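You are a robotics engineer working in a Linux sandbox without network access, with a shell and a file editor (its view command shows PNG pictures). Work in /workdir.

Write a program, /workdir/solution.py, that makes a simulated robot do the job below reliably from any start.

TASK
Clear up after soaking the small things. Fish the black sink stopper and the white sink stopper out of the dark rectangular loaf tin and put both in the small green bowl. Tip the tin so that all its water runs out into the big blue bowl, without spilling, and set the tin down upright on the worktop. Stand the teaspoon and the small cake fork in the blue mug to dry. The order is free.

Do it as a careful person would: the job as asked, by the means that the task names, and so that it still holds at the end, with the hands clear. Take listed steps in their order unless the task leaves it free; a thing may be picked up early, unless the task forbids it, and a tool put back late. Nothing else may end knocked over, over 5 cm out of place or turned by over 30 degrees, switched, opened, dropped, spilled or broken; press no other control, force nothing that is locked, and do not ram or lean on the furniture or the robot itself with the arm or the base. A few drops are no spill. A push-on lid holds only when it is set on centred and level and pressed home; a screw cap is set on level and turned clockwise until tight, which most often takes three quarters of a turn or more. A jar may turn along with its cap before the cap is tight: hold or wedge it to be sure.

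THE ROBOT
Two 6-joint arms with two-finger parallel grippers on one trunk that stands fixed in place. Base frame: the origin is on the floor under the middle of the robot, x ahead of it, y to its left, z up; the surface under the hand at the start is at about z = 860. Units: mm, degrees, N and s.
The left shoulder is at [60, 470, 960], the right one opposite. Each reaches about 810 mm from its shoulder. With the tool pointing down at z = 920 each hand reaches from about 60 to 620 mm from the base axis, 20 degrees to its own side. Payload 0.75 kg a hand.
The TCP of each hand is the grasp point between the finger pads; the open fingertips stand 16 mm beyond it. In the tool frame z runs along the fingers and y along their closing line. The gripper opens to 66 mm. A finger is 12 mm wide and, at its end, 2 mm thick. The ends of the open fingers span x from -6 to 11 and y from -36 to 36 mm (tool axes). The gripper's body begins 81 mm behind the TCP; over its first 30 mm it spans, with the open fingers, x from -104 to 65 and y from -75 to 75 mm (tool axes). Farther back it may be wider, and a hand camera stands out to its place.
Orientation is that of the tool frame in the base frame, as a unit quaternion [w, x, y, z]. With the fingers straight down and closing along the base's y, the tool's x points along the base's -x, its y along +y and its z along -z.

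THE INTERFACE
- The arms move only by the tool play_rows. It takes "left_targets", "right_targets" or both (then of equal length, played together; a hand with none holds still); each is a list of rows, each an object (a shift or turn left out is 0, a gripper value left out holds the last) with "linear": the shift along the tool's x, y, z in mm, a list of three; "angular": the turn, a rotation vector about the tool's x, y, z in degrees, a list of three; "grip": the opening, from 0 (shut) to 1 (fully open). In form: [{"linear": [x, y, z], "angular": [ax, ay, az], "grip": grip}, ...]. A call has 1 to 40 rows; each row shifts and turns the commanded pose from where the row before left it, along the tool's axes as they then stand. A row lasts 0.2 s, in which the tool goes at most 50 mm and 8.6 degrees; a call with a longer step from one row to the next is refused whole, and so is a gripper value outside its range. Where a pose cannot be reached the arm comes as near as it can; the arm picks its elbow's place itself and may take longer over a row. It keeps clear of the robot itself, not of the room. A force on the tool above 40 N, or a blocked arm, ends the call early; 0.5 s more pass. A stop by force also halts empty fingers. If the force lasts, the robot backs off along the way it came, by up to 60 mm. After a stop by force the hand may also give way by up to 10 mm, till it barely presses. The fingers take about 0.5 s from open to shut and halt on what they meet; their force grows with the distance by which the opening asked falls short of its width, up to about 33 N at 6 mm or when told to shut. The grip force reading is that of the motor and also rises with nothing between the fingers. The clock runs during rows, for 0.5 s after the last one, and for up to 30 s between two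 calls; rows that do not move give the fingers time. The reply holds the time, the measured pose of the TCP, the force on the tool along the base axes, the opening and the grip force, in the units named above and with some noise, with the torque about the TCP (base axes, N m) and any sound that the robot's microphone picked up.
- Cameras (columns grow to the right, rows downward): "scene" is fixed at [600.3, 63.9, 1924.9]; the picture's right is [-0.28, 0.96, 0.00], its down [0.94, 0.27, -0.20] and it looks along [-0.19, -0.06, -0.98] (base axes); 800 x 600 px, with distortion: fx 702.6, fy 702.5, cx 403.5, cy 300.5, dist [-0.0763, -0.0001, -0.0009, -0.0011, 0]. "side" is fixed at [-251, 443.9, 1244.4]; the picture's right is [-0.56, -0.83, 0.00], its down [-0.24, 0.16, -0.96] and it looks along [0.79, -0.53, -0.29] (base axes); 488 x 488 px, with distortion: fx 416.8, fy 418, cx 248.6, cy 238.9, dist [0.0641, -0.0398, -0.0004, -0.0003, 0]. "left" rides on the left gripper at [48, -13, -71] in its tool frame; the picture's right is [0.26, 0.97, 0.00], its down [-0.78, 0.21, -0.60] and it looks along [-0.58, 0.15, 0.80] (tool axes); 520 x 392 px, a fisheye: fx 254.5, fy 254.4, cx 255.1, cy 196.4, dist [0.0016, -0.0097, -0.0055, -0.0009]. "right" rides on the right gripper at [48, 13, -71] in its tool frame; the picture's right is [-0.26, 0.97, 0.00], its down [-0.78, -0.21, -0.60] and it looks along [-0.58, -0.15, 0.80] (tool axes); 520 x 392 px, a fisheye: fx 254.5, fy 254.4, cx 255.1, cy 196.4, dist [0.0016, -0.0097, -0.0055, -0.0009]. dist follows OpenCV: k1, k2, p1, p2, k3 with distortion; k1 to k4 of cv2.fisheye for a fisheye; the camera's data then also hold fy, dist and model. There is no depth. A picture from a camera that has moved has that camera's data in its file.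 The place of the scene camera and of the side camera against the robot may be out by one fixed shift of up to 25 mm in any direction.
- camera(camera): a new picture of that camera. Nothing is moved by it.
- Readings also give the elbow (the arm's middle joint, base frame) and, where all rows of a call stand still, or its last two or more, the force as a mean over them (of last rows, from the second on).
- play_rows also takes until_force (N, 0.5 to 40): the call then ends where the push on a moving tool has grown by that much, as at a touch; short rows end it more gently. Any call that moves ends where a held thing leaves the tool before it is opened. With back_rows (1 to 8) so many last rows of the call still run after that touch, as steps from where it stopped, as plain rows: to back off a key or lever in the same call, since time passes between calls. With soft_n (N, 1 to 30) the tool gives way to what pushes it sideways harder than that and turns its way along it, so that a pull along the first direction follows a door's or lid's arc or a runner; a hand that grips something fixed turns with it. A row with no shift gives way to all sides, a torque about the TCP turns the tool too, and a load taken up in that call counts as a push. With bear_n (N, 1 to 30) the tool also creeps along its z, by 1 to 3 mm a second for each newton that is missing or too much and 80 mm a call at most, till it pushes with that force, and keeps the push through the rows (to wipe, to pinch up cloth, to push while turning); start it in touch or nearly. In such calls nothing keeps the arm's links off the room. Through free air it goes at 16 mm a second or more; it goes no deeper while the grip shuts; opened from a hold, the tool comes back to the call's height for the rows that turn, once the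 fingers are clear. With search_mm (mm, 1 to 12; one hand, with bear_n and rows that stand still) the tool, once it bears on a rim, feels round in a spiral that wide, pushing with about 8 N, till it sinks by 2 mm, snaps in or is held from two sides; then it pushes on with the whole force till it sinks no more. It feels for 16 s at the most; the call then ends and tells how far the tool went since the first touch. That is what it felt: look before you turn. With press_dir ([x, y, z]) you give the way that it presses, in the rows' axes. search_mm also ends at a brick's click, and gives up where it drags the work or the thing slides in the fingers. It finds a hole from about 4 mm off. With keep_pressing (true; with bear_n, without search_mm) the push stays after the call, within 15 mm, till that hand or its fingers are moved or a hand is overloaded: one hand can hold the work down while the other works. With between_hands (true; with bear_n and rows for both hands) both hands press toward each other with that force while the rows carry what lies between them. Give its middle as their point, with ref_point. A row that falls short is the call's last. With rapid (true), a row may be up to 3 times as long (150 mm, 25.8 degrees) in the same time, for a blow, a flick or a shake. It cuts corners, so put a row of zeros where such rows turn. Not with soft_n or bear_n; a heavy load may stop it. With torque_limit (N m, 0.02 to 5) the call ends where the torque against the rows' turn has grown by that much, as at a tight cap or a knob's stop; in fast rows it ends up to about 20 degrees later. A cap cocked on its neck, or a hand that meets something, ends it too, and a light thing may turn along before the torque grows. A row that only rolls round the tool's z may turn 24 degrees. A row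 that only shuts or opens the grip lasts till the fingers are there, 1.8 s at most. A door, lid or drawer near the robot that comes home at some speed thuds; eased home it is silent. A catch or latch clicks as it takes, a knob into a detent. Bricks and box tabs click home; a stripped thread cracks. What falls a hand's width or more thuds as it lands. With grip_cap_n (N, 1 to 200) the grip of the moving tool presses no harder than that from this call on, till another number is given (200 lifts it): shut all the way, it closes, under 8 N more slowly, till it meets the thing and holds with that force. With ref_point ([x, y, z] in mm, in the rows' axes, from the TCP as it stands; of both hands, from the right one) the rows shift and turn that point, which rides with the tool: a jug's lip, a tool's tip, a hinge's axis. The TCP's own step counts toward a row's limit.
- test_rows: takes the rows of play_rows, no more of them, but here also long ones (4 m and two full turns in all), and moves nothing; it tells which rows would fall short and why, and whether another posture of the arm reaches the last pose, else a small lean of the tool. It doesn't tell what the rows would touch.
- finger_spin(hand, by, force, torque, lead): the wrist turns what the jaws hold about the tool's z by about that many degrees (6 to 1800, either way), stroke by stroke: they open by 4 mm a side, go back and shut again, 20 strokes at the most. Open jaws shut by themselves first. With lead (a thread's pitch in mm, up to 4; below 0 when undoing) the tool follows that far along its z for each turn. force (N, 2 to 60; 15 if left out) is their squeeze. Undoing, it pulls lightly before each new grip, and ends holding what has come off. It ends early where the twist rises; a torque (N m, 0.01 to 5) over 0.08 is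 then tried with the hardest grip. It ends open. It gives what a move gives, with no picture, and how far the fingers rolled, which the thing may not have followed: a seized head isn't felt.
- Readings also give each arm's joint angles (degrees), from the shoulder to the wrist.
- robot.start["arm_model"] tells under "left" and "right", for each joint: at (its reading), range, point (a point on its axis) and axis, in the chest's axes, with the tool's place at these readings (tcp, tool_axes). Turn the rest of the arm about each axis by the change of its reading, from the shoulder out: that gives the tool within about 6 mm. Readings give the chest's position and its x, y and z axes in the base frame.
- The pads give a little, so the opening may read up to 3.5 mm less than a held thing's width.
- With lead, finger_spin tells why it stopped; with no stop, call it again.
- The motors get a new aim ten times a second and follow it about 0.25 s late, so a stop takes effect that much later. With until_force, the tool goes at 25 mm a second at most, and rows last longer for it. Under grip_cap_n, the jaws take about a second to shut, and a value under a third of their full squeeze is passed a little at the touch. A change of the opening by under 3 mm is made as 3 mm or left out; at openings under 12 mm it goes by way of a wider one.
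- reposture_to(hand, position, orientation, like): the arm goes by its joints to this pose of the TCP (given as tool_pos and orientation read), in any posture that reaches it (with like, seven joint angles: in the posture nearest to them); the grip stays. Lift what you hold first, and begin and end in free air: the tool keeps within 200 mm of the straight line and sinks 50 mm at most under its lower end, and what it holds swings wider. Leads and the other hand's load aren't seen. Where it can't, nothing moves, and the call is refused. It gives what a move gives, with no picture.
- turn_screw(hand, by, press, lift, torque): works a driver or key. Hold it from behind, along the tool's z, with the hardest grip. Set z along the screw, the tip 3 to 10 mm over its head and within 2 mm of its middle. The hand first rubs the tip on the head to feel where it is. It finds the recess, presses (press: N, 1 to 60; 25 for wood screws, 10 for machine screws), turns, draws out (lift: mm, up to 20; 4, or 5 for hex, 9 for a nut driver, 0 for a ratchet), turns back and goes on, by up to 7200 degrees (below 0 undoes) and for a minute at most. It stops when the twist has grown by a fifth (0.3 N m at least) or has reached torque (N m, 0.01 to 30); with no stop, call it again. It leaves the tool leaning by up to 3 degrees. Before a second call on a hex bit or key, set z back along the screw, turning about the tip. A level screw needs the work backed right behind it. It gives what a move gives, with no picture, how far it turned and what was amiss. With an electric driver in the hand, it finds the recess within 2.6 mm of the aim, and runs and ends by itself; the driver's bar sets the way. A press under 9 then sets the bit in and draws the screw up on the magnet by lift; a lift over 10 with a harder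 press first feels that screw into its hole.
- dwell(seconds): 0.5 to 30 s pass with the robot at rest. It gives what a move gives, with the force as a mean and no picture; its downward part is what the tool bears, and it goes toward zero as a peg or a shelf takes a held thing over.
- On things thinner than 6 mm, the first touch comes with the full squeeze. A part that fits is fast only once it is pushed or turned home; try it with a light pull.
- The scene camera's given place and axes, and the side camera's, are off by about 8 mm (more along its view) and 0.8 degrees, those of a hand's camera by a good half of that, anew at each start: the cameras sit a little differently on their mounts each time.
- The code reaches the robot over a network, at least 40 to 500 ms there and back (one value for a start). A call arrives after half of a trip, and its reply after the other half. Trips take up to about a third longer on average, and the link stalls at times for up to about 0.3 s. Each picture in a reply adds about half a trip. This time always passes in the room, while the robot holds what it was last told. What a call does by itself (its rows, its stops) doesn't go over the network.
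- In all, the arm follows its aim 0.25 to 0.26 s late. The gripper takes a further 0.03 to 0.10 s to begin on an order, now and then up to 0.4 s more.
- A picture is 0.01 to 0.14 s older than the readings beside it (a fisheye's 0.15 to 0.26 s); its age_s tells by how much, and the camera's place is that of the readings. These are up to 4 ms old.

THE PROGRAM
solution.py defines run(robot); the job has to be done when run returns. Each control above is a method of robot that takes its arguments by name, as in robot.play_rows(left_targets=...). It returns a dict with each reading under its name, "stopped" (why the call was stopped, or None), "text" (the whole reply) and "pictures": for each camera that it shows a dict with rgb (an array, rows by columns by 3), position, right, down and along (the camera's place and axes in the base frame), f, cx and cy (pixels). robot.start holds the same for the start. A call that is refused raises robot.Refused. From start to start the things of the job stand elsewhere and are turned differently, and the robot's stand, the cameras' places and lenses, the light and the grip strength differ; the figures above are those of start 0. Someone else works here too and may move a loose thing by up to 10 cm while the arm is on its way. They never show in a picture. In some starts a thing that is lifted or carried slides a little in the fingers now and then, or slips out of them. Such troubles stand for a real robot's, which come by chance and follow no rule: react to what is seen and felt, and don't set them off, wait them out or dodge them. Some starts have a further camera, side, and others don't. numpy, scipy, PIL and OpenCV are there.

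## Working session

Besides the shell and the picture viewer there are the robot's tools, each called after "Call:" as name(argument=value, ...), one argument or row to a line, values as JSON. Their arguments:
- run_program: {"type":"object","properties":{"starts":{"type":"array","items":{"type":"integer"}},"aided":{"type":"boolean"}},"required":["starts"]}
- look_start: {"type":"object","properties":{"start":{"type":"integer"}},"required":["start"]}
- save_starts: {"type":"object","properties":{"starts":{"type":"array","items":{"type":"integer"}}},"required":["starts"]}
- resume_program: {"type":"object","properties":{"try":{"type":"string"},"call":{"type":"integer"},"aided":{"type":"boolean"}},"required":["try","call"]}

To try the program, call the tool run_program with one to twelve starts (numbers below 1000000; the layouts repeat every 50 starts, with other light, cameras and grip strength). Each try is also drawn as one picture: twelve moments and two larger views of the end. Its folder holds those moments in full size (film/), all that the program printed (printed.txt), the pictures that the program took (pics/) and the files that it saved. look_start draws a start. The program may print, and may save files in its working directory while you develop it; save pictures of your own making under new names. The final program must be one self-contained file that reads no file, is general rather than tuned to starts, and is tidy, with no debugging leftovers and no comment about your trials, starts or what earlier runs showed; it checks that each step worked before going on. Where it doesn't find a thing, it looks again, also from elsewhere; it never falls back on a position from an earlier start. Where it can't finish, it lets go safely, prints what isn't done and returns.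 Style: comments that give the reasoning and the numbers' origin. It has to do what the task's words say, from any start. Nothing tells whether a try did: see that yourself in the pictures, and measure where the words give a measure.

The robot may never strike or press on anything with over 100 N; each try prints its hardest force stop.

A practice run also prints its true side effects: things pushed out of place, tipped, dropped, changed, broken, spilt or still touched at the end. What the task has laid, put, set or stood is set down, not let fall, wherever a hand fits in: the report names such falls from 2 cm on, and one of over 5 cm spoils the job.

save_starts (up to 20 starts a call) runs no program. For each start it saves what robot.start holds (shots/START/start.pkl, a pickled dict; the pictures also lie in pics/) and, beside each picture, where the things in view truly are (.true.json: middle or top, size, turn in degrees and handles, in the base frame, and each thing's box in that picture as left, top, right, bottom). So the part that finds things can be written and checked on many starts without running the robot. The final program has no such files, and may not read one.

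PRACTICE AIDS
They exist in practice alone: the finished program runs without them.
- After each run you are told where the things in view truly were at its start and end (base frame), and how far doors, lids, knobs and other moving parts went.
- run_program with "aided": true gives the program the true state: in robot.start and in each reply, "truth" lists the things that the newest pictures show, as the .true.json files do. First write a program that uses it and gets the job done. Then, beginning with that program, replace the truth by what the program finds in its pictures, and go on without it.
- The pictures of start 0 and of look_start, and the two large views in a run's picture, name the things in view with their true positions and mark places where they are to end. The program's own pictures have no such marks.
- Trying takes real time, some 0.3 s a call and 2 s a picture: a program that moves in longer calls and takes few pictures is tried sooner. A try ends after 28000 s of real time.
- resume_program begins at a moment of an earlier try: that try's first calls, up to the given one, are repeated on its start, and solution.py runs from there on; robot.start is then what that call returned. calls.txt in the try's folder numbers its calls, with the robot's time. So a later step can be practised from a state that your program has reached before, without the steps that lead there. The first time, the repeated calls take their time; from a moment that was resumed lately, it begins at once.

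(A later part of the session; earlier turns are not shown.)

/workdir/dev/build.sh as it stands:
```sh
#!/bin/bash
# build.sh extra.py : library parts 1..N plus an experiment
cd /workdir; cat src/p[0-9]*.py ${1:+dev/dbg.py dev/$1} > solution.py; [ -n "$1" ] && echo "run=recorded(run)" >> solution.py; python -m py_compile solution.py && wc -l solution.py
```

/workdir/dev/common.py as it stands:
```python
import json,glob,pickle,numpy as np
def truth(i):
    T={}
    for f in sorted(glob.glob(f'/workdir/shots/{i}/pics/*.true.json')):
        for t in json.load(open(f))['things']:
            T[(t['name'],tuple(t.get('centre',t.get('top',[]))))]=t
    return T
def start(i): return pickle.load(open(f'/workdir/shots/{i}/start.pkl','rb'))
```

Call:
run_program(
  starts=[28,30,32,34,35,36,37,38],
)

```text
start 28: the program ran to its end; ended at 346 s after 183 calls; force stops 0; side effects: none; picture: runs/026_start28/film.png
truly, at the start (base frame, mm): sink stopper middle [480.0, 330.0, 877.0], turned -90.0 degrees; cereal bowl middle [366.0, 93.0, 894.0], turned 3.0 degrees; sink stopper middle [580.0, 330.0, 877.0], turned -90.0 degrees; loaf tin middle [530.0, 330.0, 895.0], turned 0.0 degrees; serving bowl middle [595.0, 120.0, 910.0], turned -90.0 degrees; dark worktop top [660.0, 100.0, 860.0], turned -90.0 degrees; teaspoon middle [349.0, -183.0, 867.0], turned -53.0 degrees; blue mug top [550.0, -60.0, 867.0], turned 0.0 degrees; cake fork middle [490.0, -289.0, 863.0], turned 0.0 degrees; tumbler middle [430.0, -650.0, 906.0], turned -90.0 degrees
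truly, at the end (base frame, mm): sink stopper middle [382.0, 103.0, 885.0], turned -97.0 degrees; cereal bowl middle [366.0, 93.0, 894.0], turned 3.0 degrees; sink stopper middle [349.0, 76.0, 888.0], turned 173.0 degrees; loaf tin middle [531.0, 344.0, 895.0], turned 2.0 degrees; serving bowl middle [595.0, 120.0, 910.0], turned -90.0 degrees; dark worktop top [660.0, 100.0, 860.0], turned -90.0 degrees; teaspoon middle [575.0, -58.0, 932.0], turned -173.0 degrees; blue mug top [550.0, -60.0, 867.0], turned 0.0 degrees; cake fork middle [566.0, -58.0, 930.0], turned -81.0 degrees; tumbler middle [430.0, -650.0, 906.0], turned -90.0 degrees
truly, parts that move: kitchen scale tare button slides from 0 (shut) to 2 (open) mm: -0 at the start, -0 to -0 on the way, -0 at the end; toaster browning dial turns from 0 (shut) to 250 (open) degrees: 100 at the start, 100 to 100 on the way, 100 at the end; right base cupboard door turns from 0 (shut) to 108 (open) degrees: 0 at the start, 0 to 0 on the way, 0 at the end; toaster lever slides from 0 (shut) to 76 (open) mm: -0 at the start, -0 to -0 on the way, -0 at the end; toaster cancel button slides from 0 (shut) to 2 (open) mm: -0 at the start, -0 to -0 on the way, -0 at the end; kettle lid turns from 0 (shut) to 82 (open) degrees: -0 at the start, -0 to -0 on the way, -0 at the end; kettle switch turns from 0 (shut) to 14 (open) degrees: 0 at the start, 0 to 0 on the way, 0 at the end; top drawer slides from 0 (shut) to 595 (open) mm: 0 at the start, 0 to 0 on the way, 0 at the end
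All done.

start 30: the program ran to its end; ended at 364 s after 184 calls; force stops 0; side effects: none; picture: runs/026_start30/film.png
truly, at the start (base frame, mm): sink stopper middle [530.0, 380.0, 877.0], turned -90.0 degrees; cereal bowl middle [429.0, 128.0, 894.0], turned 91.0 degrees; sink stopper middle [630.0, 380.0, 877.0], turned -90.0 degrees; loaf tin middle [580.0, 380.0, 895.0], turned 0.0 degrees; serving bowl middle [645.0, 170.0, 910.0], turned -90.0 degrees; dark worktop top [710.0, 150.0, 860.0], turned -90.0 degrees; teaspoon middle [477.0, -42.0, 867.0], turned 30.0 degrees; blue mug top [600.0, -10.0, 867.0], turned 0.0 degrees; cake fork middle [540.0, -239.0, 863.0], turned 0.0 degrees; tumbler middle [480.0, -600.0, 906.0], turned -90.0 degrees
truly, at the end (base frame, mm): sink stopper middle [441.0, 142.0, 884.0], turned -138.0 degrees; cereal bowl middle [429.0, 128.0, 894.0], turned 91.0 degrees; sink stopper middle [414.0, 112.0, 890.0], turned 167.0 degrees; loaf tin middle [584.0, 394.0, 895.0], turned 0.0 degrees; serving bowl middle [645.0, 170.0, 910.0], turned -90.0 degrees; dark worktop top [710.0, 150.0, 860.0], turned -90.0 degrees; teaspoon middle [611.0, 5.0, 929.0], turned -122.0 degrees; blue mug top [600.0, -10.0, 867.0], turned 0.0 degrees; cake fork middle [600.0, 4.0, 926.0], turned -31.0 degrees; tumbler middle [480.0, -600.0, 906.0], turned -90.0 degrees
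truly, parts that move: kitchen scale tare button slides from 0 (shut) to 2 (open) mm: -0 at the start, -0 to -0 on the way, -0 at the end; toaster browning dial turns from 0 (shut) to 250 (open) degrees: 100 at the start, 100 to 100 on the way, 100 at the end; right base cupboard door turns from 0 (shut) to 108 (open) degrees: 0 at the start, 0 to 0 on the way, 0 at the end; toaster cancel button slides from 0 (shut) to 2 (open) mm: -0 at the start, -0 to -0 on the way, -0 at the end; toaster lever slides from 0 (shut) to 76 (open) mm: -0 at the start, -0 to -0 on the way, -0 at the end; kettle lid turns from 0 (shut) to 82 (open) degrees: -0 at the start, -0 to -0 on the way, -0 at the end; kettle switch turns from 0 (shut) to 14 (open) degrees: 0 at the start, 0 to 0 on the way, 0 at the end; top drawer slides from 0 (shut) to 595 (open) mm: 0 at the start, 0 to 0 on the way, 0 at the end
All done.

start 32: the program ran to its end; ended at 314 s after 185 calls; force stops 0; side effects: none; picture: runs/026_start32/film.png
truly, at the start (base frame, mm): sink stopper middle [480.0, 330.0, 877.0], turned -90.0 degrees; cereal bowl middle [373.0, 165.0, 894.0], turned 81.0 degrees; sink stopper middle [580.0, 330.0, 877.0], turned -90.0 degrees; loaf tin middle [530.0, 330.0, 895.0], turned 0.0 degrees; serving bowl middle [595.0, 120.0, 910.0], turned -90.0 degrees; dark worktop top [660.0, 100.0, 860.0], turned -90.0 degrees; teaspoon middle [445.0, -167.0, 867.0], turned 21.0 degrees; blue mug top [550.0, -60.0, 867.0], turned 0.0 degrees; cake fork middle [490.0, -289.0, 863.0], turned 0.0 degrees; tumbler middle [430.0, -650.0, 906.0], turned -90.0 degrees; kitchen scale tare button middle [524.0, -685.0, 879.0], slid to -0.0 (shut 0.0, open 2.0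)
truly, at the end (base frame, mm): sink stopper middle [383.0, 180.0, 884.0], turned -159.0 degrees; cereal bowl middle [373.0, 165.0, 894.0], turned 81.0 degrees; sink stopper middle [358.0, 150.0, 889.0], turned -163.0 degrees; loaf tin middle [530.0, 339.0, 895.0], turned 0.0 degrees; serving bowl middle [595.0, 120.0, 910.0], turned -90.0 degrees; dark worktop top [660.0, 100.0, 860.0], turned -90.0 degrees; teaspoon middle [571.0, -58.0, 930.0], turned -174.0 degrees; blue mug top [550.0, -60.0, 867.0], turned 0.0 degrees; cake fork middle [562.0, -56.0, 928.0], turned -95.0 degrees; tumbler middle [430.0, -650.0, 906.0], turned -90.0 degrees; kitchen scale tare button middle [524.0, -685.0, 879.0], slid to -0.0 (shut 0.0, open 2.0)
truly, parts that move: kitchen scale tare button slides from 0 (shut) to 2 (open) mm: -0 at the start, -0 to -0 on the way, -0 at the end; right base cupboard door turns from 0 (shut) to 108 (open) degrees: 0 at the start, 0 to 0 on the way, 0 at the end; toaster browning dial turns from 0 (shut) to 250 (open) degrees: 100 at the start, 100 to 100 on the way, 100 at the end; toaster cancel button slides from 0 (shut) to 2 (open) mm: -0 at the start, -0 to -0 on the way, -0 at the end; toaster lever slides from 0 (shut) to 76 (open) mm: -0 at the start, -0 to -0 on the way, -0 at the end; kettle lid turns from 0 (shut) to 82 (open) degrees: -0 at the start, -0 to -0 on the way, -0 at the end; kettle switch turns from 0 (shut) to 14 (open) degrees: 0 at the start, 0 to 0 on the way, 0 at the end; top drawer slides from 0 (shut) to 595 (open) mm: 0 at the start, 0 to 0 on the way, 0 at the end
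All done.

start 34: the program ran to its end; ended at 376 s after 184 calls; force stops 0; side effects: none; picture: runs/026_start34/film.png
truly, at the start (base frame, mm): sink stopper middle [430.0, 380.0, 877.0], turned -90.0 degrees; cereal bowl middle [304.0, 206.0, 894.0], turned -14.0 degrees; sink stopper middle [530.0, 380.0, 877.0], turned -90.0 degrees; loaf tin middle [480.0, 380.0, 895.0], turned 0.0 degrees; serving bowl middle [545.0, 170.0, 910.0], turned -90.0 degrees; dark worktop top [610.0, 150.0, 860.0], turned -90.0 degrees; teaspoon middle [380.0, -70.0, 867.0], turned -56.0 degrees; blue mug top [500.0, -10.0, 867.0], turned 0.0 degrees; cake fork middle [440.0, -239.0, 863.0], turned 0.0 degrees; tumbler middle [380.0, -600.0, 906.0], turned -90.0 degrees; kitchen scale tare button middle [474.0, -635.0, 879.0], slid to -0.0 (shut 0.0, open 2.0); kitchen scale middle [560.0, -580.0, 869.0], turned -90.0 degrees; mug middle [518.0, -10.0, 907.0], turned 0.0 degrees
truly, at the end (base frame, mm): sink stopper middle [315.0, 220.0, 884.0], turned -146.0 degrees; cereal bowl middle [304.0, 206.0, 894.0], turned -14.0 degrees; sink stopper middle [289.0, 191.0, 889.0], turned -107.0 degrees; loaf tin middle [490.0, 390.0, 895.0], turned 1.0 degrees; serving bowl middle [545.0, 170.0, 910.0], turned -90.0 degrees; dark worktop top [610.0, 150.0, 860.0], turned -90.0 degrees; teaspoon middle [519.0, 1.0, 931.0], turned -162.0 degrees; blue mug top [500.0, -10.0, 867.0], turned 0.0 degrees; cake fork middle [517.0, -9.0, 929.0], turned -65.0 degrees; tumbler middle [380.0, -600.0, 906.0], turned -90.0 degrees; kitchen scale tare button middle [474.0, -635.0, 879.0], slid to -0.0 (shut 0.0, open 2.0); kitchen scale middle [560.0, -580.0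, 869.0], turned -90.0 degrees
truly, parts that move: kitchen scale tare button slides from 0 (shut) to 2 (open) mm: -0 at the start, -0 to -0 on the way, -0 at the end; top drawer slides from 0 (shut) to 595 (open) mm: 0 at the start, 0 to 0 on the way, 0 at the end; right base cupboard door turns from 0 (shut) to 108 (open) degrees: 0 at the start, 0 to 0 on the way, 0 at the end; toaster browning dial turns from 0 (shut) to 250 (open) degrees: 100 at the start, 100 to 100 on the way, 100 at the end; toaster cancel button slides from 0 (shut) to 2 (open) mm: -0 at the start, -0 to -0 on the way, -0 at the end; toaster lever slides from 0 (shut) to 76 (open) mm: -0 at the start, -0 to -0 on the way, -0 at the end; kettle lid turns from 0 (shut) to 82 (open) degrees: -0 at the start, -0 to -0 on the way, -0 at the end; kettle switch turns from 0 (shut) to 14 (open) degrees: 0 at the start, 0 to 0 on the way, 0 at the end
All done.

start 35: the program ran to its end; ended at 373 s after 193 calls; force stops 0; side effects: none; picture: runs/026_start35/film.png
truly, at the start (base frame, mm): sink stopper middle [480.0, 330.0, 877.0], turned -90.0 degrees; cereal bowl middle [377.0, 143.0, 894.0], turned -86.0 degrees; sink stopper middle [580.0, 330.0, 877.0], turned -90.0 degrees; loaf tin middle [530.0, 330.0, 895.0], turned 0.0 degrees; serving bowl middle [595.0, 120.0, 910.0], turned -90.0 degrees; dark worktop top [660.0, 100.0, 860.0], turned -90.0 degrees; teaspoon middle [376.0, -158.0, 867.0], turned 9.0 degrees; blue mug top [550.0, -60.0, 867.0], turned 0.0 degrees; cake fork middle [490.0, -289.0, 863.0], turned 0.0 degrees; tumbler middle [430.0, -650.0, 906.0], turned -90.0 degrees; kitchen scale tare button middle [524.0, -685.0, 879.0], slid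 to -0.0 (shut 0.0, open 2.0)
truly, at the end (base frame, mm): sink stopper middle [390.0, 156.0, 884.0], turned -151.0 degrees; cereal bowl middle [377.0, 143.0, 894.0], turned -86.0 degrees; sink stopper middle [359.0, 129.0, 889.0], turned 178.0 degrees; loaf tin middle [542.0, 341.0, 895.0], turned 0.0 degrees; serving bowl middle [595.0, 120.0, 910.0], turned -90.0 degrees; dark worktop top [660.0, 100.0, 860.0], turned -90.0 degrees; teaspoon middle [571.0, -54.0, 931.0], turned -173.0 degrees; blue mug top [550.0, -60.0, 867.0], turned 0.0 degrees; cake fork middle [562.0, -56.0, 928.0], turned -70.0 degrees; tumbler middle [430.0, -650.0, 906.0], turned -90.0 degrees; kitchen scale tare button middle [524.0, -685.0, 879.0], slid to -0.0 (shut 0.0, open 2.0); kitchen scale middle [610.0, -630.0, 869.0], turned -90.0 degrees
truly, parts that move: kitchen scale tare button slides from 0 (shut) to 2 (open) mm: -0 at the start, -0 to -0 on the way, -0 at the end; toaster browning dial turns from 0 (shut) to 250 (open) degrees: 100 at the start, 100 to 100 on the way, 100 at the end; right base cupboard door turns from 0 (shut) to 108 (open) degrees: 0 at the start, 0 to 0 on the way, 0 at the end; toaster lever slides from 0 (shut) to 76 (open) mm: -0 at the start, -0 to -0 on the way, -0 at the end; toaster cancel button slides from 0 (shut) to 2 (open) mm: -0 at the start, -0 to -0 on the way, -0 at the end; kettle lid turns from 0 (shut) to 82 (open) degrees: -0 at the start, -0 to -0 on the way, -0 at the end; kettle switch turns from 0 (shut) to 14 (open) degrees: 0 at the start, 0 to 0 on the way, 0 at the end; top drawer slides from 0 (shut) to 595 (open) mm: 0 at the start, 0 to 0 on the way, 0 at the end
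fork: the fork isn't where it was
All done.

start 36: the program ran to its end; ended at 382 s after 196 calls; force stops 0; side effects: none; picture: runs/026_start36/film.png
truly, at the start (base frame, mm): sink stopper middle [530.0, 380.0, 877.0], turned -90.0 degrees; cereal bowl middle [417.0, 162.0, 894.0], turned 165.0 degrees; sink stopper middle [630.0, 380.0, 877.0], turned -90.0 degrees; loaf tin middle [580.0, 380.0, 895.0], turned 0.0 degrees; serving bowl middle [645.0, 170.0, 910.0], turned -90.0 degrees; dark worktop top [710.0, 150.0, 860.0], turned -90.0 degrees; teaspoon middle [421.0, -157.0, 867.0], turned -156.0 degrees; blue mug top [600.0, -10.0, 867.0], turned 0.0 degrees; cake fork middle [540.0, -239.0, 863.0], turned 0.0 degrees; tumbler middle [480.0, -600.0, 906.0], turned -90.0 degrees; kitchen scale tare button middle [574.0, -635.0, 879.0], slid to -0.0 (shut 0.0, open 2.0)
truly, at the end (base frame, mm): sink stopper middle [429.0, 175.0, 884.0], turned -147.0 degrees; cereal bowl middle [417.0, 162.0, 894.0], turned 165.0 degrees; sink stopper middle [402.0, 145.0, 890.0], turned -57.0 degrees; loaf tin middle [583.0, 391.0, 895.0], turned 1.0 degrees; serving bowl middle [645.0, 170.0, 910.0], turned -90.0 degrees; dark worktop top [710.0, 150.0, 860.0], turned -90.0 degrees; teaspoon middle [606.0, 6.0, 929.0], turned -109.0 degrees; cake fork middle [596.0, 5.0, 927.0], turned -30.0 degrees; tumbler middle [480.0, -600.0, 906.0], turned -90.0 degrees; kitchen scale tare button middle [574.0, -635.0, 879.0], slid to -0.0 (shut 0.0, open 2.0)
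truly, parts that move: kitchen scale tare button slides from 0 (shut) to 2 (open) mm: -0 at the start, -0 to -0 on the way, -0 at the end; toaster browning dial turns from 0 (shut) to 250 (open) degrees: 100 at the start, 100 to 100 on the way, 100 at the end; right base cupboard door turns from 0 (shut) to 108 (open) degrees: 0 at the start, 0 to 0 on the way, 0 at the end; toaster cancel button slides from 0 (shut) to 2 (open) mm: -0 at the start, -0 to -0 on the way, -0 at the end; toaster lever slides from 0 (shut) to 76 (open) mm: -0 at the start, -0 to -0 on the way, -0 at the end; kettle lid turns from 0 (shut) to 82 (open) degrees: -0 at the start, -0 to -0 on the way, -0 at the end; kettle switch turns from 0 (shut) to 14 (open) degrees: 0 at the start, 0 to 0 on the way, 0 at the end; top drawer slides from 0 (shut) to 595 (open) mm: 0 at the start, 0 to 0 on the way, 0 at the end
white stopper: the white stopper isn't where it was
All done.

start 37: the program ran to its end; ended at 372 s after 194 calls; force stops 0; side effects: none; picture: runs/026_start37/film.png
truly, at the start (base frame, mm): sink stopper middle [530.0, 280.0, 877.0], turned -90.0 degrees; cereal bowl middle [409.0, -19.0, 894.0], turned 156.0 degrees; sink stopper middle [630.0, 280.0, 877.0], turned -90.0 degrees; loaf tin middle [580.0, 280.0, 895.0], turned 0.0 degrees; serving bowl middle [645.0, 70.0, 910.0], turned -90.0 degrees; dark worktop top [710.0, 50.0, 860.0], turned -90.0 degrees; teaspoon middle [415.0, -238.0, 867.0], turned 146.0 degrees; blue mug top [600.0, -110.0, 867.0], turned 0.0 degrees; cake fork middle [540.0, -339.0, 863.0], turned 0.0 degrees; tumbler middle [480.0, -700.0, 906.0], turned -90.0 degrees
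truly, at the end (base frame, mm): sink stopper middle [425.0, -9.0, 885.0], turned 172.0 degrees; cereal bowl middle [409.0, -19.0, 894.0], turned 156.0 degrees; sink stopper middle [394.0, -30.0, 888.0], turned -160.0 degrees; loaf tin middle [581.0, 296.0, 895.0], turned 1.0 degrees; serving bowl middle [645.0, 70.0, 910.0], turned -90.0 degrees; dark worktop top [710.0, 50.0, 860.0], turned -90.0 degrees; teaspoon middle [609.0, -93.0, 930.0], turned -122.0 degrees; blue mug top [600.0, -110.0, 867.0], turned 0.0 degrees; cake fork middle [608.0, -103.0, 927.0], turned -25.0 degrees; tumbler middle [480.0, -700.0, 906.0], turned -90.0 degrees
truly, parts that move: kitchen scale tare button slides from 0 (shut) to 2 (open) mm: -0 at the start, -0 to -0 on the way, -0 at the end; toaster browning dial turns from 0 (shut) to 250 (open) degrees: 100 at the start, 100 to 100 on the way, 100 at the end; right base cupboard door turns from 0 (shut) to 108 (open) degrees: 0 at the start, 0 to 0 on the way, 0 at the end; toaster lever slides from 0 (shut) to 76 (open) mm: -0 at the start, -0 to -0 on the way, -0 at the end; toaster cancel button slides from 0 (shut) to 2 (open) mm: -0 at the start, -0 to -0 on the way, -0 at the end; kettle lid turns from 0 (shut) to 82 (open) degrees: -0 at the start, -0 to -0 on the way, -0 at the end; kettle switch turns from 0 (shut) to 14 (open) degrees: 0 at the start, 0 to 0 on the way, 0 at the end; top drawer slides from 0 (shut) to 595 (open) mm: 0 at the start, 0 to 0 on the way, 0 at the end
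tin: the tin has moved
All done.

start 38: the program ran to its end; ended at 370 s after 183 calls; force stops 0; side effects: none; picture: runs/026_start38/film.png
truly, at the start (base frame, mm): sink stopper middle [480.0, 330.0, 877.0], turned -90.0 degrees; cereal bowl middle [350.0, 72.0, 894.0], turned 88.0 degrees; sink stopper middle [580.0, 330.0, 877.0], turned -90.0 degrees; loaf tin middle [530.0, 330.0, 895.0], turned 0.0 degrees; serving bowl middle [595.0, 120.0, 910.0], turned -90.0 degrees; dark worktop top [660.0, 100.0, 860.0], turned -90.0 degrees; teaspoon middle [394.0, -123.0, 867.0], turned -30.0 degrees; blue mug top [550.0, -60.0, 867.0], turned 0.0 degrees; cake fork middle [490.0, -289.0, 863.0], turned 0.0 degrees; tumbler middle [430.0, -650.0, 906.0], turned -90.0 degrees; kitchen scale tare button middle [524.0, -685.0, 879.0], slid to -0.0 (shut 0.0, open 2.0)
truly, at the end (base frame, mm): sink stopper middle [365.0, 84.0, 885.0], turned -128.0 degrees; cereal bowl middle [350.0, 72.0, 894.0], turned 88.0 degrees; sink stopper middle [332.0, 59.0, 888.0], turned 171.0 degrees; loaf tin middle [538.0, 340.0, 895.0], turned 0.0 degrees; serving bowl middle [595.0, 120.0, 910.0], turned -90.0 degrees; dark worktop top [660.0, 100.0, 860.0], turned -90.0 degrees; teaspoon middle [571.0, -56.0, 931.0], turned -174.0 degrees; blue mug top [550.0, -60.0, 867.0], turned 0.0 degrees; cake fork middle [558.0, -54.0, 926.0], turned -65.0 degrees; tumbler middle [430.0, -650.0, 906.0], turned -90.0 degrees; kitchen scale tare button middle [524.0, -685.0, 879.0], slid to -0.0 (shut 0.0, open 2.0)
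truly, parts that move: kitchen scale tare button slides from 0 (shut) to 2 (open) mm: -0 at the start, -0 to -0 on the way, -0 at the end; toaster browning dial turns from 0 (shut) to 250 (open) degrees: 100 at the start, 100 to 100 on the way, 100 at the end; right base cupboard door turns from 0 (shut) to 108 (open) degrees: 0 at the start, 0 to 0 on the way, 0 at the end; toaster cancel button slides from 0 (shut) to 2 (open) mm: -0 at the start, -0 to -0 on the way, -0 at the end; toaster lever slides from 0 (shut) to 76 (open) mm: -0 at the start, -0 to -0 on the way, -0 at the end; kettle lid turns from 0 (shut) to 82 (open) degrees: -0 at the start, -0 to -0 on the way, -0 at the end; kettle switch turns from 0 (shut) to 14 (open) degrees: 0 at the start, 0 to 0 on the way, 0 at the end
All done.
```

View /workdir/runs/026_start37/film.png

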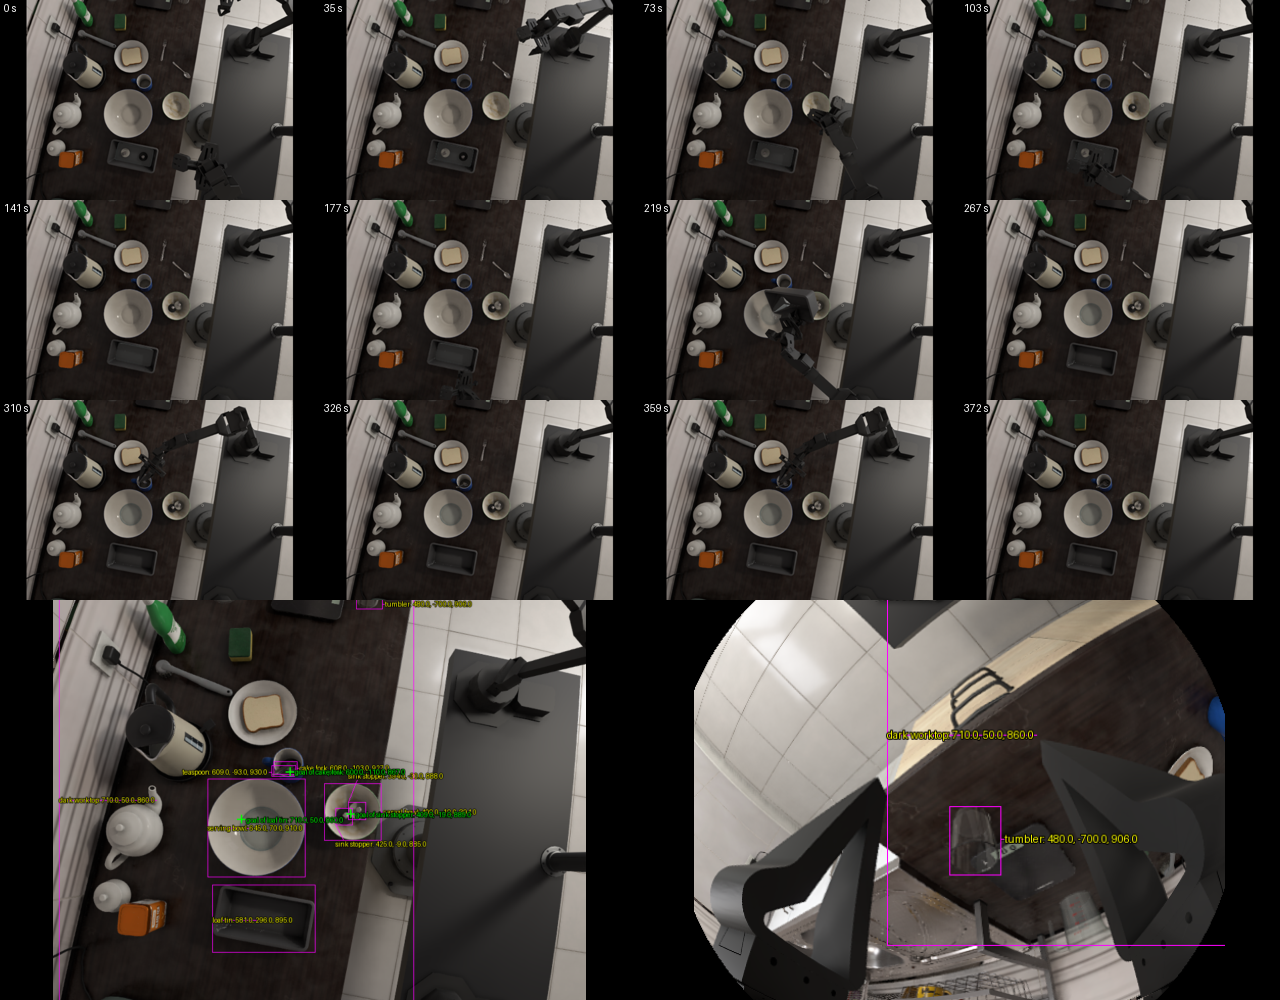

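```bash
cd /workdir; cp solution.py dev/s026.py; ls runs/026_start37 runs/026_start37/pics | head -120 | tr '\n' ' '; sed -n 60,110p runs/026_start37/calls.txt | cut -c1-200
```

```text
runs/026_start37: calls.txt film film.png pics printed.txt solution.py  runs/026_start37/pics: 000_left.json 000_left.png 000_right.json 000_right.png 000_scene.json 000_scene.png 000_side.json 000_side.png 002_left.json 002_left.png 006_right.json 006_right.png 009_scene.json 009_scene.png 012_left.json 012_left.png 014_left.json 014_left.png 017_left.json 017_left.png 021_right.json 021_right.png 023_right.json 023_right.png 026_right.json 026_right.png 028_scene.json 028_scene.png 031_left.json 031_left.png 033_left.json 033_left.png 036_left.json 036_left.png 038_left.json 038_left.png 040_left.json 040_left.png 046_left.json 046_left.png 048_left.json 048_left.png 051_left.json 051_left.png 053_left.json 053_left.png 054_scene.json 054_scene.png 059_scene.json 059_scene.png 060_scene.json 060_scene.png 063_left.json 063_left.png 065_left.json 065_left.png 068_left.json 068_left.png 070_left.json 070_left.png 072_left.json 072_left.png 073_scene.json 073_scene.png 078_left.json 078_left.png 080_left.json 080_left.png 082_left.json 082_left.png 083_scene.json 083_scene.png 085_left.json 085_left.png 086_scene.json 086_scene.png 091_scene.json 091_scene.png 092_scene.json 092_scene.png 094_left.json 094_left.png 097_left.json 097_left.png 099_left.json 099_left.png 103_scene.json 103_scene.png 105_left.json 105_left.png 108_left.json 108_left.png 110_left.json 110_left.png 112_left.json 112_left.png 113_scene.json 113_scene.png 115_left.json 115_left.png 116_scene.json 116_scene.png 118_left.json 118_left.png 119_scene.json 119_scene.png 123_left.json 123_left.png 124_scene.json 124_scene.png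 126_left.json 60 115.3 s play_rows
61 118.6 s play_rows
62 122.2 s play_rows
63 122.4 s camera
64 125.4 s play_rows
65 125.7 s camera
66 128.3 s play_rows
67 128.5 s camera
68 128.9 s camera
69 131.0 s play_rows
70 131.2 s camera
71 131.5 s camera
72 133.0 s play_rows
73 136.2 s play_rows
74 141.1 s play_rows
75 141.3 s camera
76 144.9 s camera
77 152.2 s play_rows
78 152.4 s camera
79 156.6 s play_rows
80 156.8 s camera
81 159.2 s play_rows
82 159.4 s camera
83 162.0 s play_rows
84 165.5 s play_rows
85 165.7 s camera
86 172.6 s play_rows
87 172.8 s camera
88 177.0 s play_rows
89 177.2 s camera
90 179.6 s play_rows
91 179.8 s camera
92 182.2 s play_rows
93 182.4 s camera
94 182.7 s camera
95 184.9 s play_rows
96 185.1 s camera
97 185.5 s camera
98 187.7 s play_rows
99 187.9 s camera
100 188.2 s camera
101 189.9 s play_rows
102 193.0 s play_rows
103 196.2 s play_rows
104 196.4 s camera
105 196.7 s camera
106 203.0 s play_rows
107 203.2 s camera
108 203.6 s camera
109 207.7 s play_rows
110 207.9 s camera
```

```bash
cd /workdir; python - <<'EOF'
from PIL import Image
d='runs/026_start37/pics/'
names=['094_left','097_left','099_left','105_left','108_left','110_left']
W=Image.new('RGB',(520*3,392*2))
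for i,n in enumerate(names): W.paste(Image.open(d+n+'.png').point(lambda v:min(255,int((v/255)**0.6*255))),(520*(i%3),392*(i//3)))
W.save('dev/z.png')
EOF
cat dev/dbg.py; cat dev/why.py; cat dev/lib.py; cat dev/fake.py
```

```text
np.set_printoptions(precision=1, suppress=True, linewidth=200)
import pickle as _pickle, sys as _sys
class Recorder:
    def __init__(s,robot): s.robot=robot; s.start=robot.start; s.Refused=robot.Refused; s.log=[('start',{},robot.start)]; s.meta=[None]
    def __getattr__(s,name):
        def call(**kw):
            r=getattr(s.robot,name)(**kw); s.log.append((name,kw,r))
            f=_sys._getframe(1); st=[]; arm=None
            while f and f.f_code.co_name!='recorded_run':
                st.append('%s:%d'%(f.f_code.co_name,f.f_lineno)); f=f.f_back
            s.meta.append(st[::-1])
            return r
        return call
def recorded(fn):
    def recorded_run(robot):
        if type(robot).__name__=='Replay': return fn(robot)
        r=Recorder(robot)
        try: return fn(r)
        finally:
            _pickle.dump(r.log,open('rec.pkl','wb')); _pickle.dump(r.meta,open('meta.pkl','wb'))
    return recorded_run
import builtins as _b
def print(*a,**k): _b.print(' '.join(map(str,a)).replace('arm stopped: stopped ','')[:100])
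"""why.py RUN CALL : replay up to the call and draw the last two pictures with masks and the believed outlines"""
import sys,cv2,numpy as np,glob
import replay as R
from mont import mont
def why(run,stop,last=2,crop=True):
    g=R.load(); g['print']=lambda *a,**k:None; shots=[]; L=g['Lookout']; orig=L.picture
    def pic(s,camera,*a,**k):
        p=orig(s,camera,*a,**k); shots.append((s.robot.i,camera,p,s,g['copy'].deepcopy(s.world))); del shots[:-last]; return p
    L.picture=pic
    g,fr=R.replay(run,stop,g); ims=[]; lab=[]
    for i,cam,p,K,W in shots:
        im=(255*(p.rgb[...,::-1]/255.)**.7*(0.6+0.4*p.clear[...,None])).astype('uint8'); im=cv2.resize(im,None,fx=2,fy=2,interpolation=cv2.INTER_CUBIC)
        for n in W.lying:
            px=p.project(W.camera(cam,p),g['apply'](W[n],g['OUTLINE'][n][:,0])); v=W.in_view(cam,p,n)
            for (x,y),ok in zip(px,v):
                if abs(x)<2000 and abs(y)<2000: cv2.circle(im,(int(2*x+.5),int(2*y+.5)),1,(0,255,0) if ok else (0,0,255),-1)
        if cam=='scene' and crop:
            c=p.project(W.camera(cam,p),np.array([[*W.known[crop][:2],930.]]) if isinstance(crop,str) else np.array([[520,0,900.]]))[0]*2
            x=int(np.clip(c[0]-400,0,800)); y=int(np.clip(c[1]-300,0,600)); im=im[y:y+600,x:x+800]
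        else: im=cv2.resize(im,(800,600),interpolation=cv2.INTER_AREA)
        ims.append(im); lab.append(f'{run} {i} {cam}')
    return ims,lab,g,fr
if __name__=='__main__':
    A=sys.argv[1:]; ims=[]; lab=[]
    for a in A:
        r,s,n,*c=a.split(','); i,l,_,_=why(r,int(s),int(n),c[0] if c else True); ims+=i; lab+=l
    mont([cv2.resize(i,None,fx=.75,fy=.75,interpolation=cv2.INTER_AREA) for i in ims],'/workdir/dev/z.png',2 if len(ims)<5 else 3,1,lab)
import glob,sys
src=''.join(open(f).read() for f in sorted(glob.glob('/workdir/src/p[0-9]*.py')))
exec(compile(src,'src','exec'))
open('/workdir/dev/all_src.py','w').write(src)
from common import truth as _truth,start
from mont import mont
import pickle
np.set_printoptions(precision=1, suppress=True, linewidth=200)
def tdict(things):
    T={}; st=sorted([t for t in things if t['name']=='sink stopper'],key=lambda t:t['centre'][0])
    for t in things:
        n={'serving bowl':'big bowl','cereal bowl':'small bowl','blue mug':'mug','loaf tin':'tin','teaspoon':'spoon','cake fork':'fork','side plate':'plate'}.get(t['name'])
        if n: T[n]=np.r_[t.get('centre',t.get('top'))[:2],t['yaw']-90*(n=='fork') if n in PERIOD else 0]
    if len(st)==2:
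        for n,t in zip(STOPPERS,st): T[n]=np.r_[t['centre'][:2],0]
    return T
def truth(i): return tdict(_truth(i).values())
from lib import *
from common import truth as _truth
class Rb: pass
def fake(i,T=None):
    r=Rb(); r.start=start(i); K=Lookout(r)
    T=T or truth(i)
    if 'plate' not in T: T['plate']=T['tin']*[1,1,0]+[135,-540,0]
    if 'mug' not in T: T['mug']=T['tin']*[1,1,0]+[20,-390,0]
    y=[t['yaw'] for t in _truth(i).values() if t['name']=='blue mug']; T['mug'][2]=y[0] if y else 0
    for n,v in T.items(): K.world.note(n,v)
    return K,T
```

View /workdir/dev/z.png

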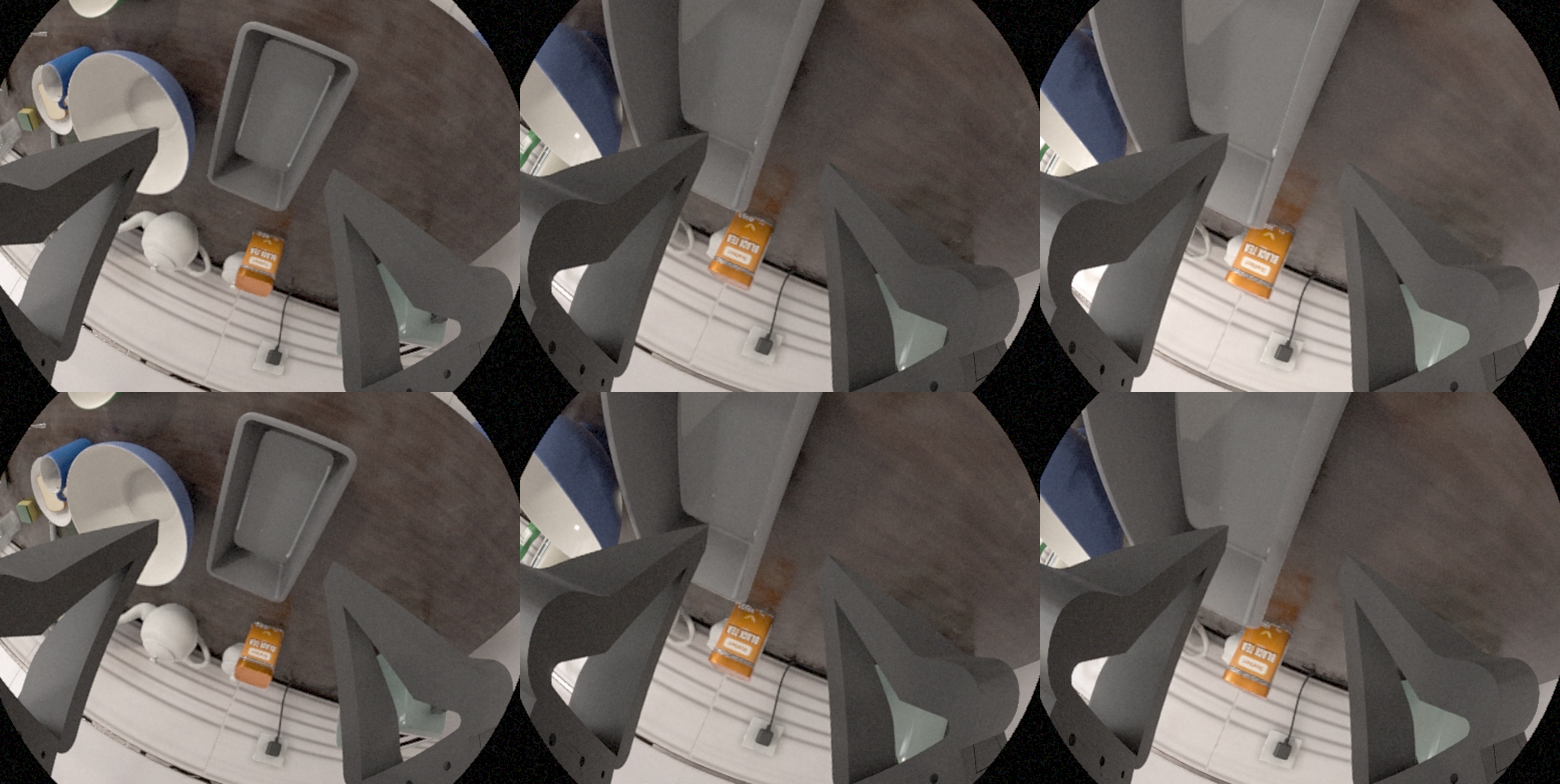

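```bash
cd /workdir/dev; cp s025.py ../solution.py; python calls.py 025_start12 125 215 teaspoon | cut -c1-230; ./build.sh none.py; cp ../solution.py s027.py
```

```text
125 do_chore:1368>withdraw>park>swing t270 n11 [258,570,1150] lag [4,2,-4,-1,0,0] q [-27,-24,96,0,107,0] w 66.0 F [12,4,9] [465 -91 867] y-77 t0 
128 do_chore:1366>stand_cut>pinch>size_up>swing t286 n21 [427,-173,1041] lag [0,-4,-2,-1,0,0] q [34,18,71,12,85,-71] w 66.0 F [-10,-8,-2] [465 -91 867] y-77 t0 
130 do_chore:1366>stand_cut>pinch>close_in>glide t291 n14 [453,-58,968] lag [1,-4,-5,-1,0,0] q [42,41,45,11,86,-63] w 26.0 F [-21,-19,-8] [465 -91 867] y-77 t0 
132 do_chore:1366>stand_cut>pinch>close_in>glide t294 n6 [449,-40,975] lag [1,-3,-5,-1,0,0] q [44,45,37,11,90,-61] w 26.0 F [-24,-23,-10] [465 -91 867] y-77 t0 
134 do_chore:1366>stand_cut>pinch>close_in>glide t298 n8 [452,-37,926] lag [3,-2,-9,-1,0,0] q [44,45,47,11,80,-62] w 26.0 F [14,12,5] [448 -31 867] y-77 t0 
136 withdraw:1069>park>rise>glide t302 n12 [394,-91,1054] lag [4,1,-18,-2,1,0] q [44,25,56,11,91,-61] w 26.0 F [20,18,9] [448 -31 867] y-77 t0 
137 withdraw:1069>park>swing t307 n21 [256,-552,1154] lag [4,-1,0,0,0,0] q [-27,-24,96,5,109,-3] w 66.0 F [10,-4,9] [448 -31 867] y-77 t0 
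139 do_chore:1366>stand_cut>pinch>size_up>swing t319 n21 [407,-100,1043] lag [0,-4,-4,-1,0,0] q [41,23,63,15,85,-63] w 66.0 F [-15,-15,-7] [448 -31 867] y-77 t0 
141 do_chore:1366>stand_cut>pinch>close_in>glide t324 n14 [440,18,974] lag [4,-3,-7,-1,0,0] q [44,45,43,28,76,-65] w 26.0 F [-22,-23,-6] [448 -31 867] y-77 t0 
144 do_chore:1366>stand_cut>pinch>close_in>glide t327 n7 [436,20,921] lag [2,-3,-21,-2,1,0] q [44,45,53,30,66,-68] w 26.0 F [22,19,2] [448 -31 867] y-77 t0 
146 do_chore:1366>stand_cut>pinch>close_in>glide t330 n6 [438,20,900] lag [1,-2,-22,-2,1,0] q [44,45,57,31,61,-70] w 26.0 F [20,19,-1] [448 -31 867] y-77 t0 
149 do_chore:1366>stand_cut>pinch>touch_dow>glide t334 n6 [440,19,894] lag [0,-1,-13,-2,1,0] q [44,45,59,32,59,-72] w 26.0 F [14,13,2] [448 -31 867] y-77 t0 
150 do_chore:1366>stand_cut>pinch>touch_dow t335 n1 [440,17,892] lag [0,-2,-2,-1,0,0] q [44,45,59,32,59,-72] w 26.0 F [-8,-7,2] [448 -31 867] y-77 t0 
151 do_chore:1366>stand_cut>pinch>take_hold>grip t336 n2 [440,17,891] lag [1,-2,-3,-1,0,0] q [44,45,59,32,59,-72] w 0.0 F [-1,-1,5] [448 -31 867] y-77 t0 
152 do_chore:1366>stand_cut>pinch>take_hold>grip t338 n2 [440,17,891] lag [1,-2,-3,-1,0,0] q [44,45,59,32,59,-72] w 26.0 F [-4,-4,4] [448 -31 867] y-77 t0 
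153 withdraw:1069>park>rise>glide t342 n14 [400,-18,1050] lag [6,3,-21,-2,1,0] q [44,30,55,28,77,-62] w 26.0 F [21,19,6] [448 -31 867] y-77 t0 
154 withdraw:1069>park>swing t347 n21 [255,-552,1153] lag [2,0,0,0,0,0] q [-28,-25,96,5,109,-3] w 66.0 F [9,-4,8] [448 -31 867] y-77 t0 
156 do_chore:1366>stand_cut>pinch>size_up>swing t356 n19 [447,-67,1043] lag [2,-5,-4,-1,0,0] q [33,27,65,42,72,101] w 66.0 F [-18,-13,-5] [448 -31 867] y-77 t0 
158 do_chore:1366>stand_cut>pinch>close_in>glide t360 n12 [437,12,970] lag [1,-2,-6,-1,0,0] q [45,45,42,24,78,118] w 26.0 F [-23,-23,-7] [448 -31 867] y-77 t0 
160 do_chore:1366>stand_cut>pinch>close_in>glide t363 n7 [439,16,935] lag [2,0,-1,-1,0,0] q [45,46,48,24,71,116] w 26.0 F [6,5,6] [448 -31 867] y-77 t0 
162 do_chore:1366>stand_cut>pinch>close_in>glide t366 n7 [437,12,896] lag [0,-1,-2,-1,0,0] q [45,46,55,26,64,113] w 26.0 F [1,1,4] [448 -31 867] y-77 t0 
164 do_chore:1366>stand_cut>pinch>touch_dow>glide t369 n6 [439,14,884] lag [0,0,1,0,0,0] q [45,47,55,26,63,113] w 26.2 F [2,1,7] [448 -31 867] y-77 t0 
165 do_chore:1366>stand_cut>pinch>touch_dow t370 n1 [439,14,884] lag [0,0,0,0,0,0] q [45,47,55,26,63,113] w 25.9 F [-18,-17,1] [448 -31 867] y-77 t0 
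166 do_chore:1366>stand_cut>pinch>take_hold>grip t372 n2 [439,14,883] lag [0,0,-1,0,0,0] q [45,47,55,26,63,113] w 8.2 F [-2,-3,7] [446 -31 867] y-77 t5 
167 do_chore:1366>stand_cut>glide t376 n15 [383,-45,882] lag [4,-1,-8,-1,0,0] q [45,30,85,28,51,108] w 8.0 F [15,13,2] [388 -91 867] y-78 t6 
168 do_chore:1366>stand_cut>let_go>grip t377 n2 [384,-45,883] lag [5,-1,-7,-1,0,0] q [45,30,85,28,51,108] w 25.7 F [11,9,2] [388 -91 867] y-78 t5 
169 do_chore:1366>stand_cut>park>rise>glide t381 n13 [375,-44,1051] lag [3,1,-20,-2,1,0] q [45,24,62,23,80,120] w 26.0 F [-6,-5,-9] [388 -91 867] y-78 t5 
170 do_chore:1366>stand_cut>park>swing t385 n18 [256,-554,1151] lag [4,-1,-2,0,0,0] q [-28,-25,97,5,109,-3] w 66.0 F [10,-3,9] [388 -91 867] y-78 t5 
172 do_chore:1366>stand_cut>pinch>size_up>swing t393 n19 [383,-64,1038] lag [2,-4,-2,-1,0,0] q [44,25,63,21,83,121] w 66.0 F [-16,-16,-8] [388 -91 867] y-78 t5 
174 do_chore:1366>stand_cut>pinch>close_in>glide t397 n9 [380,-62,967] lag [2,-3,-4,-1,0,0] q [49,32,61,8,85,127] w 26.0 F [-17,-19,-7] [388 -91 867] y-78 t5 
176 do_chore:1366>stand_cut>pinch>close_in>glide t400 n7 [381,-55,929] lag [3,1,-1,0,0,0] q [49,34,66,8,77,127] w 26.0 F [2,2,5] [388 -91 867] y-78 t5 
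178 do_chore:1366>stand_cut>pinch>close_in>glide t403 n7 [378,-61,895] lag [1,0,2,0,0,0] q [49,34,71,9,72,126] w 26.0 F [4,4,5] [388 -91 867] y-78 t5 
180 do_chore:1366>stand_cut>pinch>touch_dow>glide t406 n7 [380,-59,879] lag [1,0,4,0,0,0] q [49,36,72,9,70,125] w 26.2 F [-3,-2,7] [388 -91 867] y-78 t5 
181 do_chore:1366>stand_cut>pinch>touch_dow>glide t408 n4 [381,-59,879] lag [2,0,7,0,0,0] q [49,36,72,9,69,125] w 26.6 F [8,9,16] [388 -91 867] y-78 t5 
182 do_chore:1366>stand_cut>pinch>touch_dow t409 n1 [380,-59,879] lag [0,0,0,0,0,0] q [49,36,72,9,70,125] w 26.0 F [-14,-13,0] [388 -91 867] y-78 t5 
183 do_chore:1366>stand_cut>pinch>take_hold>grip t410 n2 [380,-59,879] lag [-1,0,0,0,0,0] q [49,36,72,9,70,125] w 7.4 F [-4,-4,4] [387 -91 867] y-78 t1 
184 do_chore:1366>stand_cut>bring>rise>glide t414 n13 [359,-86,1041] lag [4,1,-21,-2,1,0] q [49,26,57,8,96,127] w 7.4 F [2,3,-7] [ 368 -118 1030] y-79 t2 
185 do_chore:1366>stand_cut>bring>swing t423 n40 [578,-75,1112] lag [1,1,-1,0,0,0] q [48,28,66,-67,42,-103] w 7.4 F [2,4,6] [ 563  -57 1083] y-172 t70 
188 do_chore:1366>stand_cut>bring>close_in>glide t427 n7 [578,-77,1074] lag [1,0,1,0,0,0] q [48,29,71,-75,40,-93] w 7.4 F [3,5,7] [ 563  -57 1045] y-171 t70 
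191 do_chore:1366>stand_cut>bring>close_in>glide t431 n9 [578,-81,1009] lag [2,-1,2,0,0,0] q [48,33,78,-88,39,-76] w 7.4 F [3,3,4] [563 -58 979] y-171 t70 
194 do_chore:1366>stand_cut>bring>close_in>glide t435 n7 [576,-78,972] lag [1,0,0,0,0,0] q [49,36,81,-95,40,-68] w 7.4 F [3,3,6] [560 -54 940] y-170 t70 
197 do_chore:1366>stand_cut>let_go>grip t438 n2 [576,-78,970] lag [1,0,-2,0,0,0] q [49,36,81,-95,40,-67] w 26.5 F [2,2,3] [567 -53 929] y-170 t64 
198 do_chore:1368>withdraw>park>rise>glide t441 n10 [577,-69,1078] lag [4,4,-33,-3,2,0] q [49,30,68,-69,41,-102] w 26.5 F [-1,-2,-9] [567 -53 929] y-170 t64 
199 do_chore:1368>withdraw>park>swing t448 n31 [257,-554,1151] lag [4,-2,-1,0,0,0] q [-27,-24,96,5,109,-3] w 66.0 F [10,-3,9] [567 -53 929] y-170 t64 
202 do_chore:1366>stand_cut>pinch>size_up>swing t458 n14 [486,-284,1061] lag [-2,-4,0,-1,0,0] q [16,18,67,19,91,106] w 66.0 F [-20,-6,-9] [567 -53 929] y-170 t64 
204 do_chore:1366>stand_cut>pinch>close_in>glide t462 n11 [488,-252,972] lag [2,-1,2,0,0,0] q [25,26,71,5,84,115] w 26.0 F [-1,0,4] [567 -53 929] y-170 t64 
206 do_chore:1366>stand_cut>pinch>close_in>glide t465 n8 [488,-250,925] lag [3,0,3,0,0,0] q [25,27,77,5,76,115] w 26.0 F [5,2,6] [567 -53 929] y-170 t64 
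208 do_chore:1366>stand_cut>pinch>close_in>glide t468 n7 [486,-253,891] lag [2,0,3,0,0,0] q [25,29,81,5,70,114] w 26.0 F [4,1,6] [567 -53 929] y-170 t64 
210 do_chore:1366>stand_cut>pinch>touch_dow>glide t471 n6 [489,-253,878] lag [3,0,6,0,-1,0] q [25,30,82,5,68,114] w 26.5 F [10,6,15] [567 -53 929] y-170 t64 
211 do_chore:1366>stand_cut>pinch>touch_dow t472 n1 [488,-254,878] lag [-1,0,0,0,0,0] q [25,30,82,5,68,114] w 25.9 F [-16,-7,0] [567 -53 929] y-170 t64 
212 do_chore:1366>stand_cut>pinch>take_hold>grip t474 n2 [489,-254,878] lag [0,-1,0,0,0,0] q [25,30,82,5,68,114] w 8.8 F [-6,-2,4] [567 -53 929] y-170 t64 
213 do_chore:1366>stand_cut>bring>rise>glide t478 n13 [485,-256,1041] lag [3,0,-19,-1,2,0] q [25,26,56,5,100,114] w 8.8 F [-5,-3,-10] [567 -53 929] y-170 t64 
214 do_chore:1366>stand_cut>bring>swing t482 n16 [566,-69,1116] lag [8,3,-25,-2,2,0] q [28,25,73,76,36,100] w 8.8 F [23,10,1] [567 -53 929] y-170 t64 
1438 solution.py
```

Call:
run_program(
  starts=[37],
  aided=true,
)

```text
start 37: the program ran to its end; ended at 351 s after 185 calls; force stops 0; side effects: none; picture: runs/027_start37/film.png
truly, at the start (base frame, mm): sink stopper middle [530.0, 280.0, 877.0], turned -90.0 degrees; cereal bowl middle [409.0, -19.0, 894.0], turned 156.0 degrees; sink stopper middle [630.0, 280.0, 877.0], turned -90.0 degrees; loaf tin middle [580.0, 280.0, 895.0], turned 0.0 degrees; serving bowl middle [645.0, 70.0, 910.0], turned -90.0 degrees; dark worktop top [710.0, 50.0, 860.0], turned -90.0 degrees; teaspoon middle [415.0, -238.0, 867.0], turned 146.0 degrees; blue mug top [600.0, -110.0, 867.0], turned 0.0 degrees; cake fork middle [540.0, -339.0, 863.0], turned 0.0 degrees; tumbler middle [480.0, -700.0, 906.0], turned -90.0 degrees
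truly, at the end (base frame, mm): sink stopper middle [424.0, -9.0, 884.0], turned 170.0 degrees; cereal bowl middle [409.0, -19.0, 894.0], turned 156.0 degrees; sink stopper middle [389.0, -29.0, 890.0], turned -160.0 degrees; loaf tin middle [581.0, 290.0, 895.0], turned 1.0 degrees; serving bowl middle [645.0, 70.0, 910.0], turned -90.0 degrees; dark worktop top [710.0, 50.0, 860.0], turned -90.0 degrees; teaspoon middle [608.0, -93.0, 930.0], turned -120.0 degrees; blue mug top [600.0, -110.0, 867.0], turned 0.0 degrees; cake fork middle [599.0, -98.0, 927.0], turned -30.0 degrees; tumbler middle [480.0, -700.0, 906.0], turned -90.0 degrees
truly, parts that move: kitchen scale tare button slides from 0 (shut) to 2 (open) mm: -0 at the start, -0 to -0 on the way, -0 at the end; toaster browning dial turns from 0 (shut) to 250 (open) degrees: 100 at the start, 100 to 100 on the way, 100 at the end; right base cupboard door turns from 0 (shut) to 108 (open) degrees: 0 at the start, 0 to 0 on the way, 0 at the end; toaster lever slides from 0 (shut) to 76 (open) mm: -0 at the start, -0 to -0 on the way, -0 at the end; toaster cancel button slides from 0 (shut) to 2 (open) mm: -0 at the start, -0 to -0 on the way, -0 at the end; kettle lid turns from 0 (shut) to 82 (open) degrees: -0 at the start, -0 to -0 on the way, -0 at the end; kettle switch turns from 0 (shut) to 14 (open) degrees: 0 at the start, 0 to 0 on the way, 0 at the end; top drawer slides from 0 (shut) to 595 (open) mm: 0 at the start, 0 to 0 on the way, 0 at the end
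All done.
```

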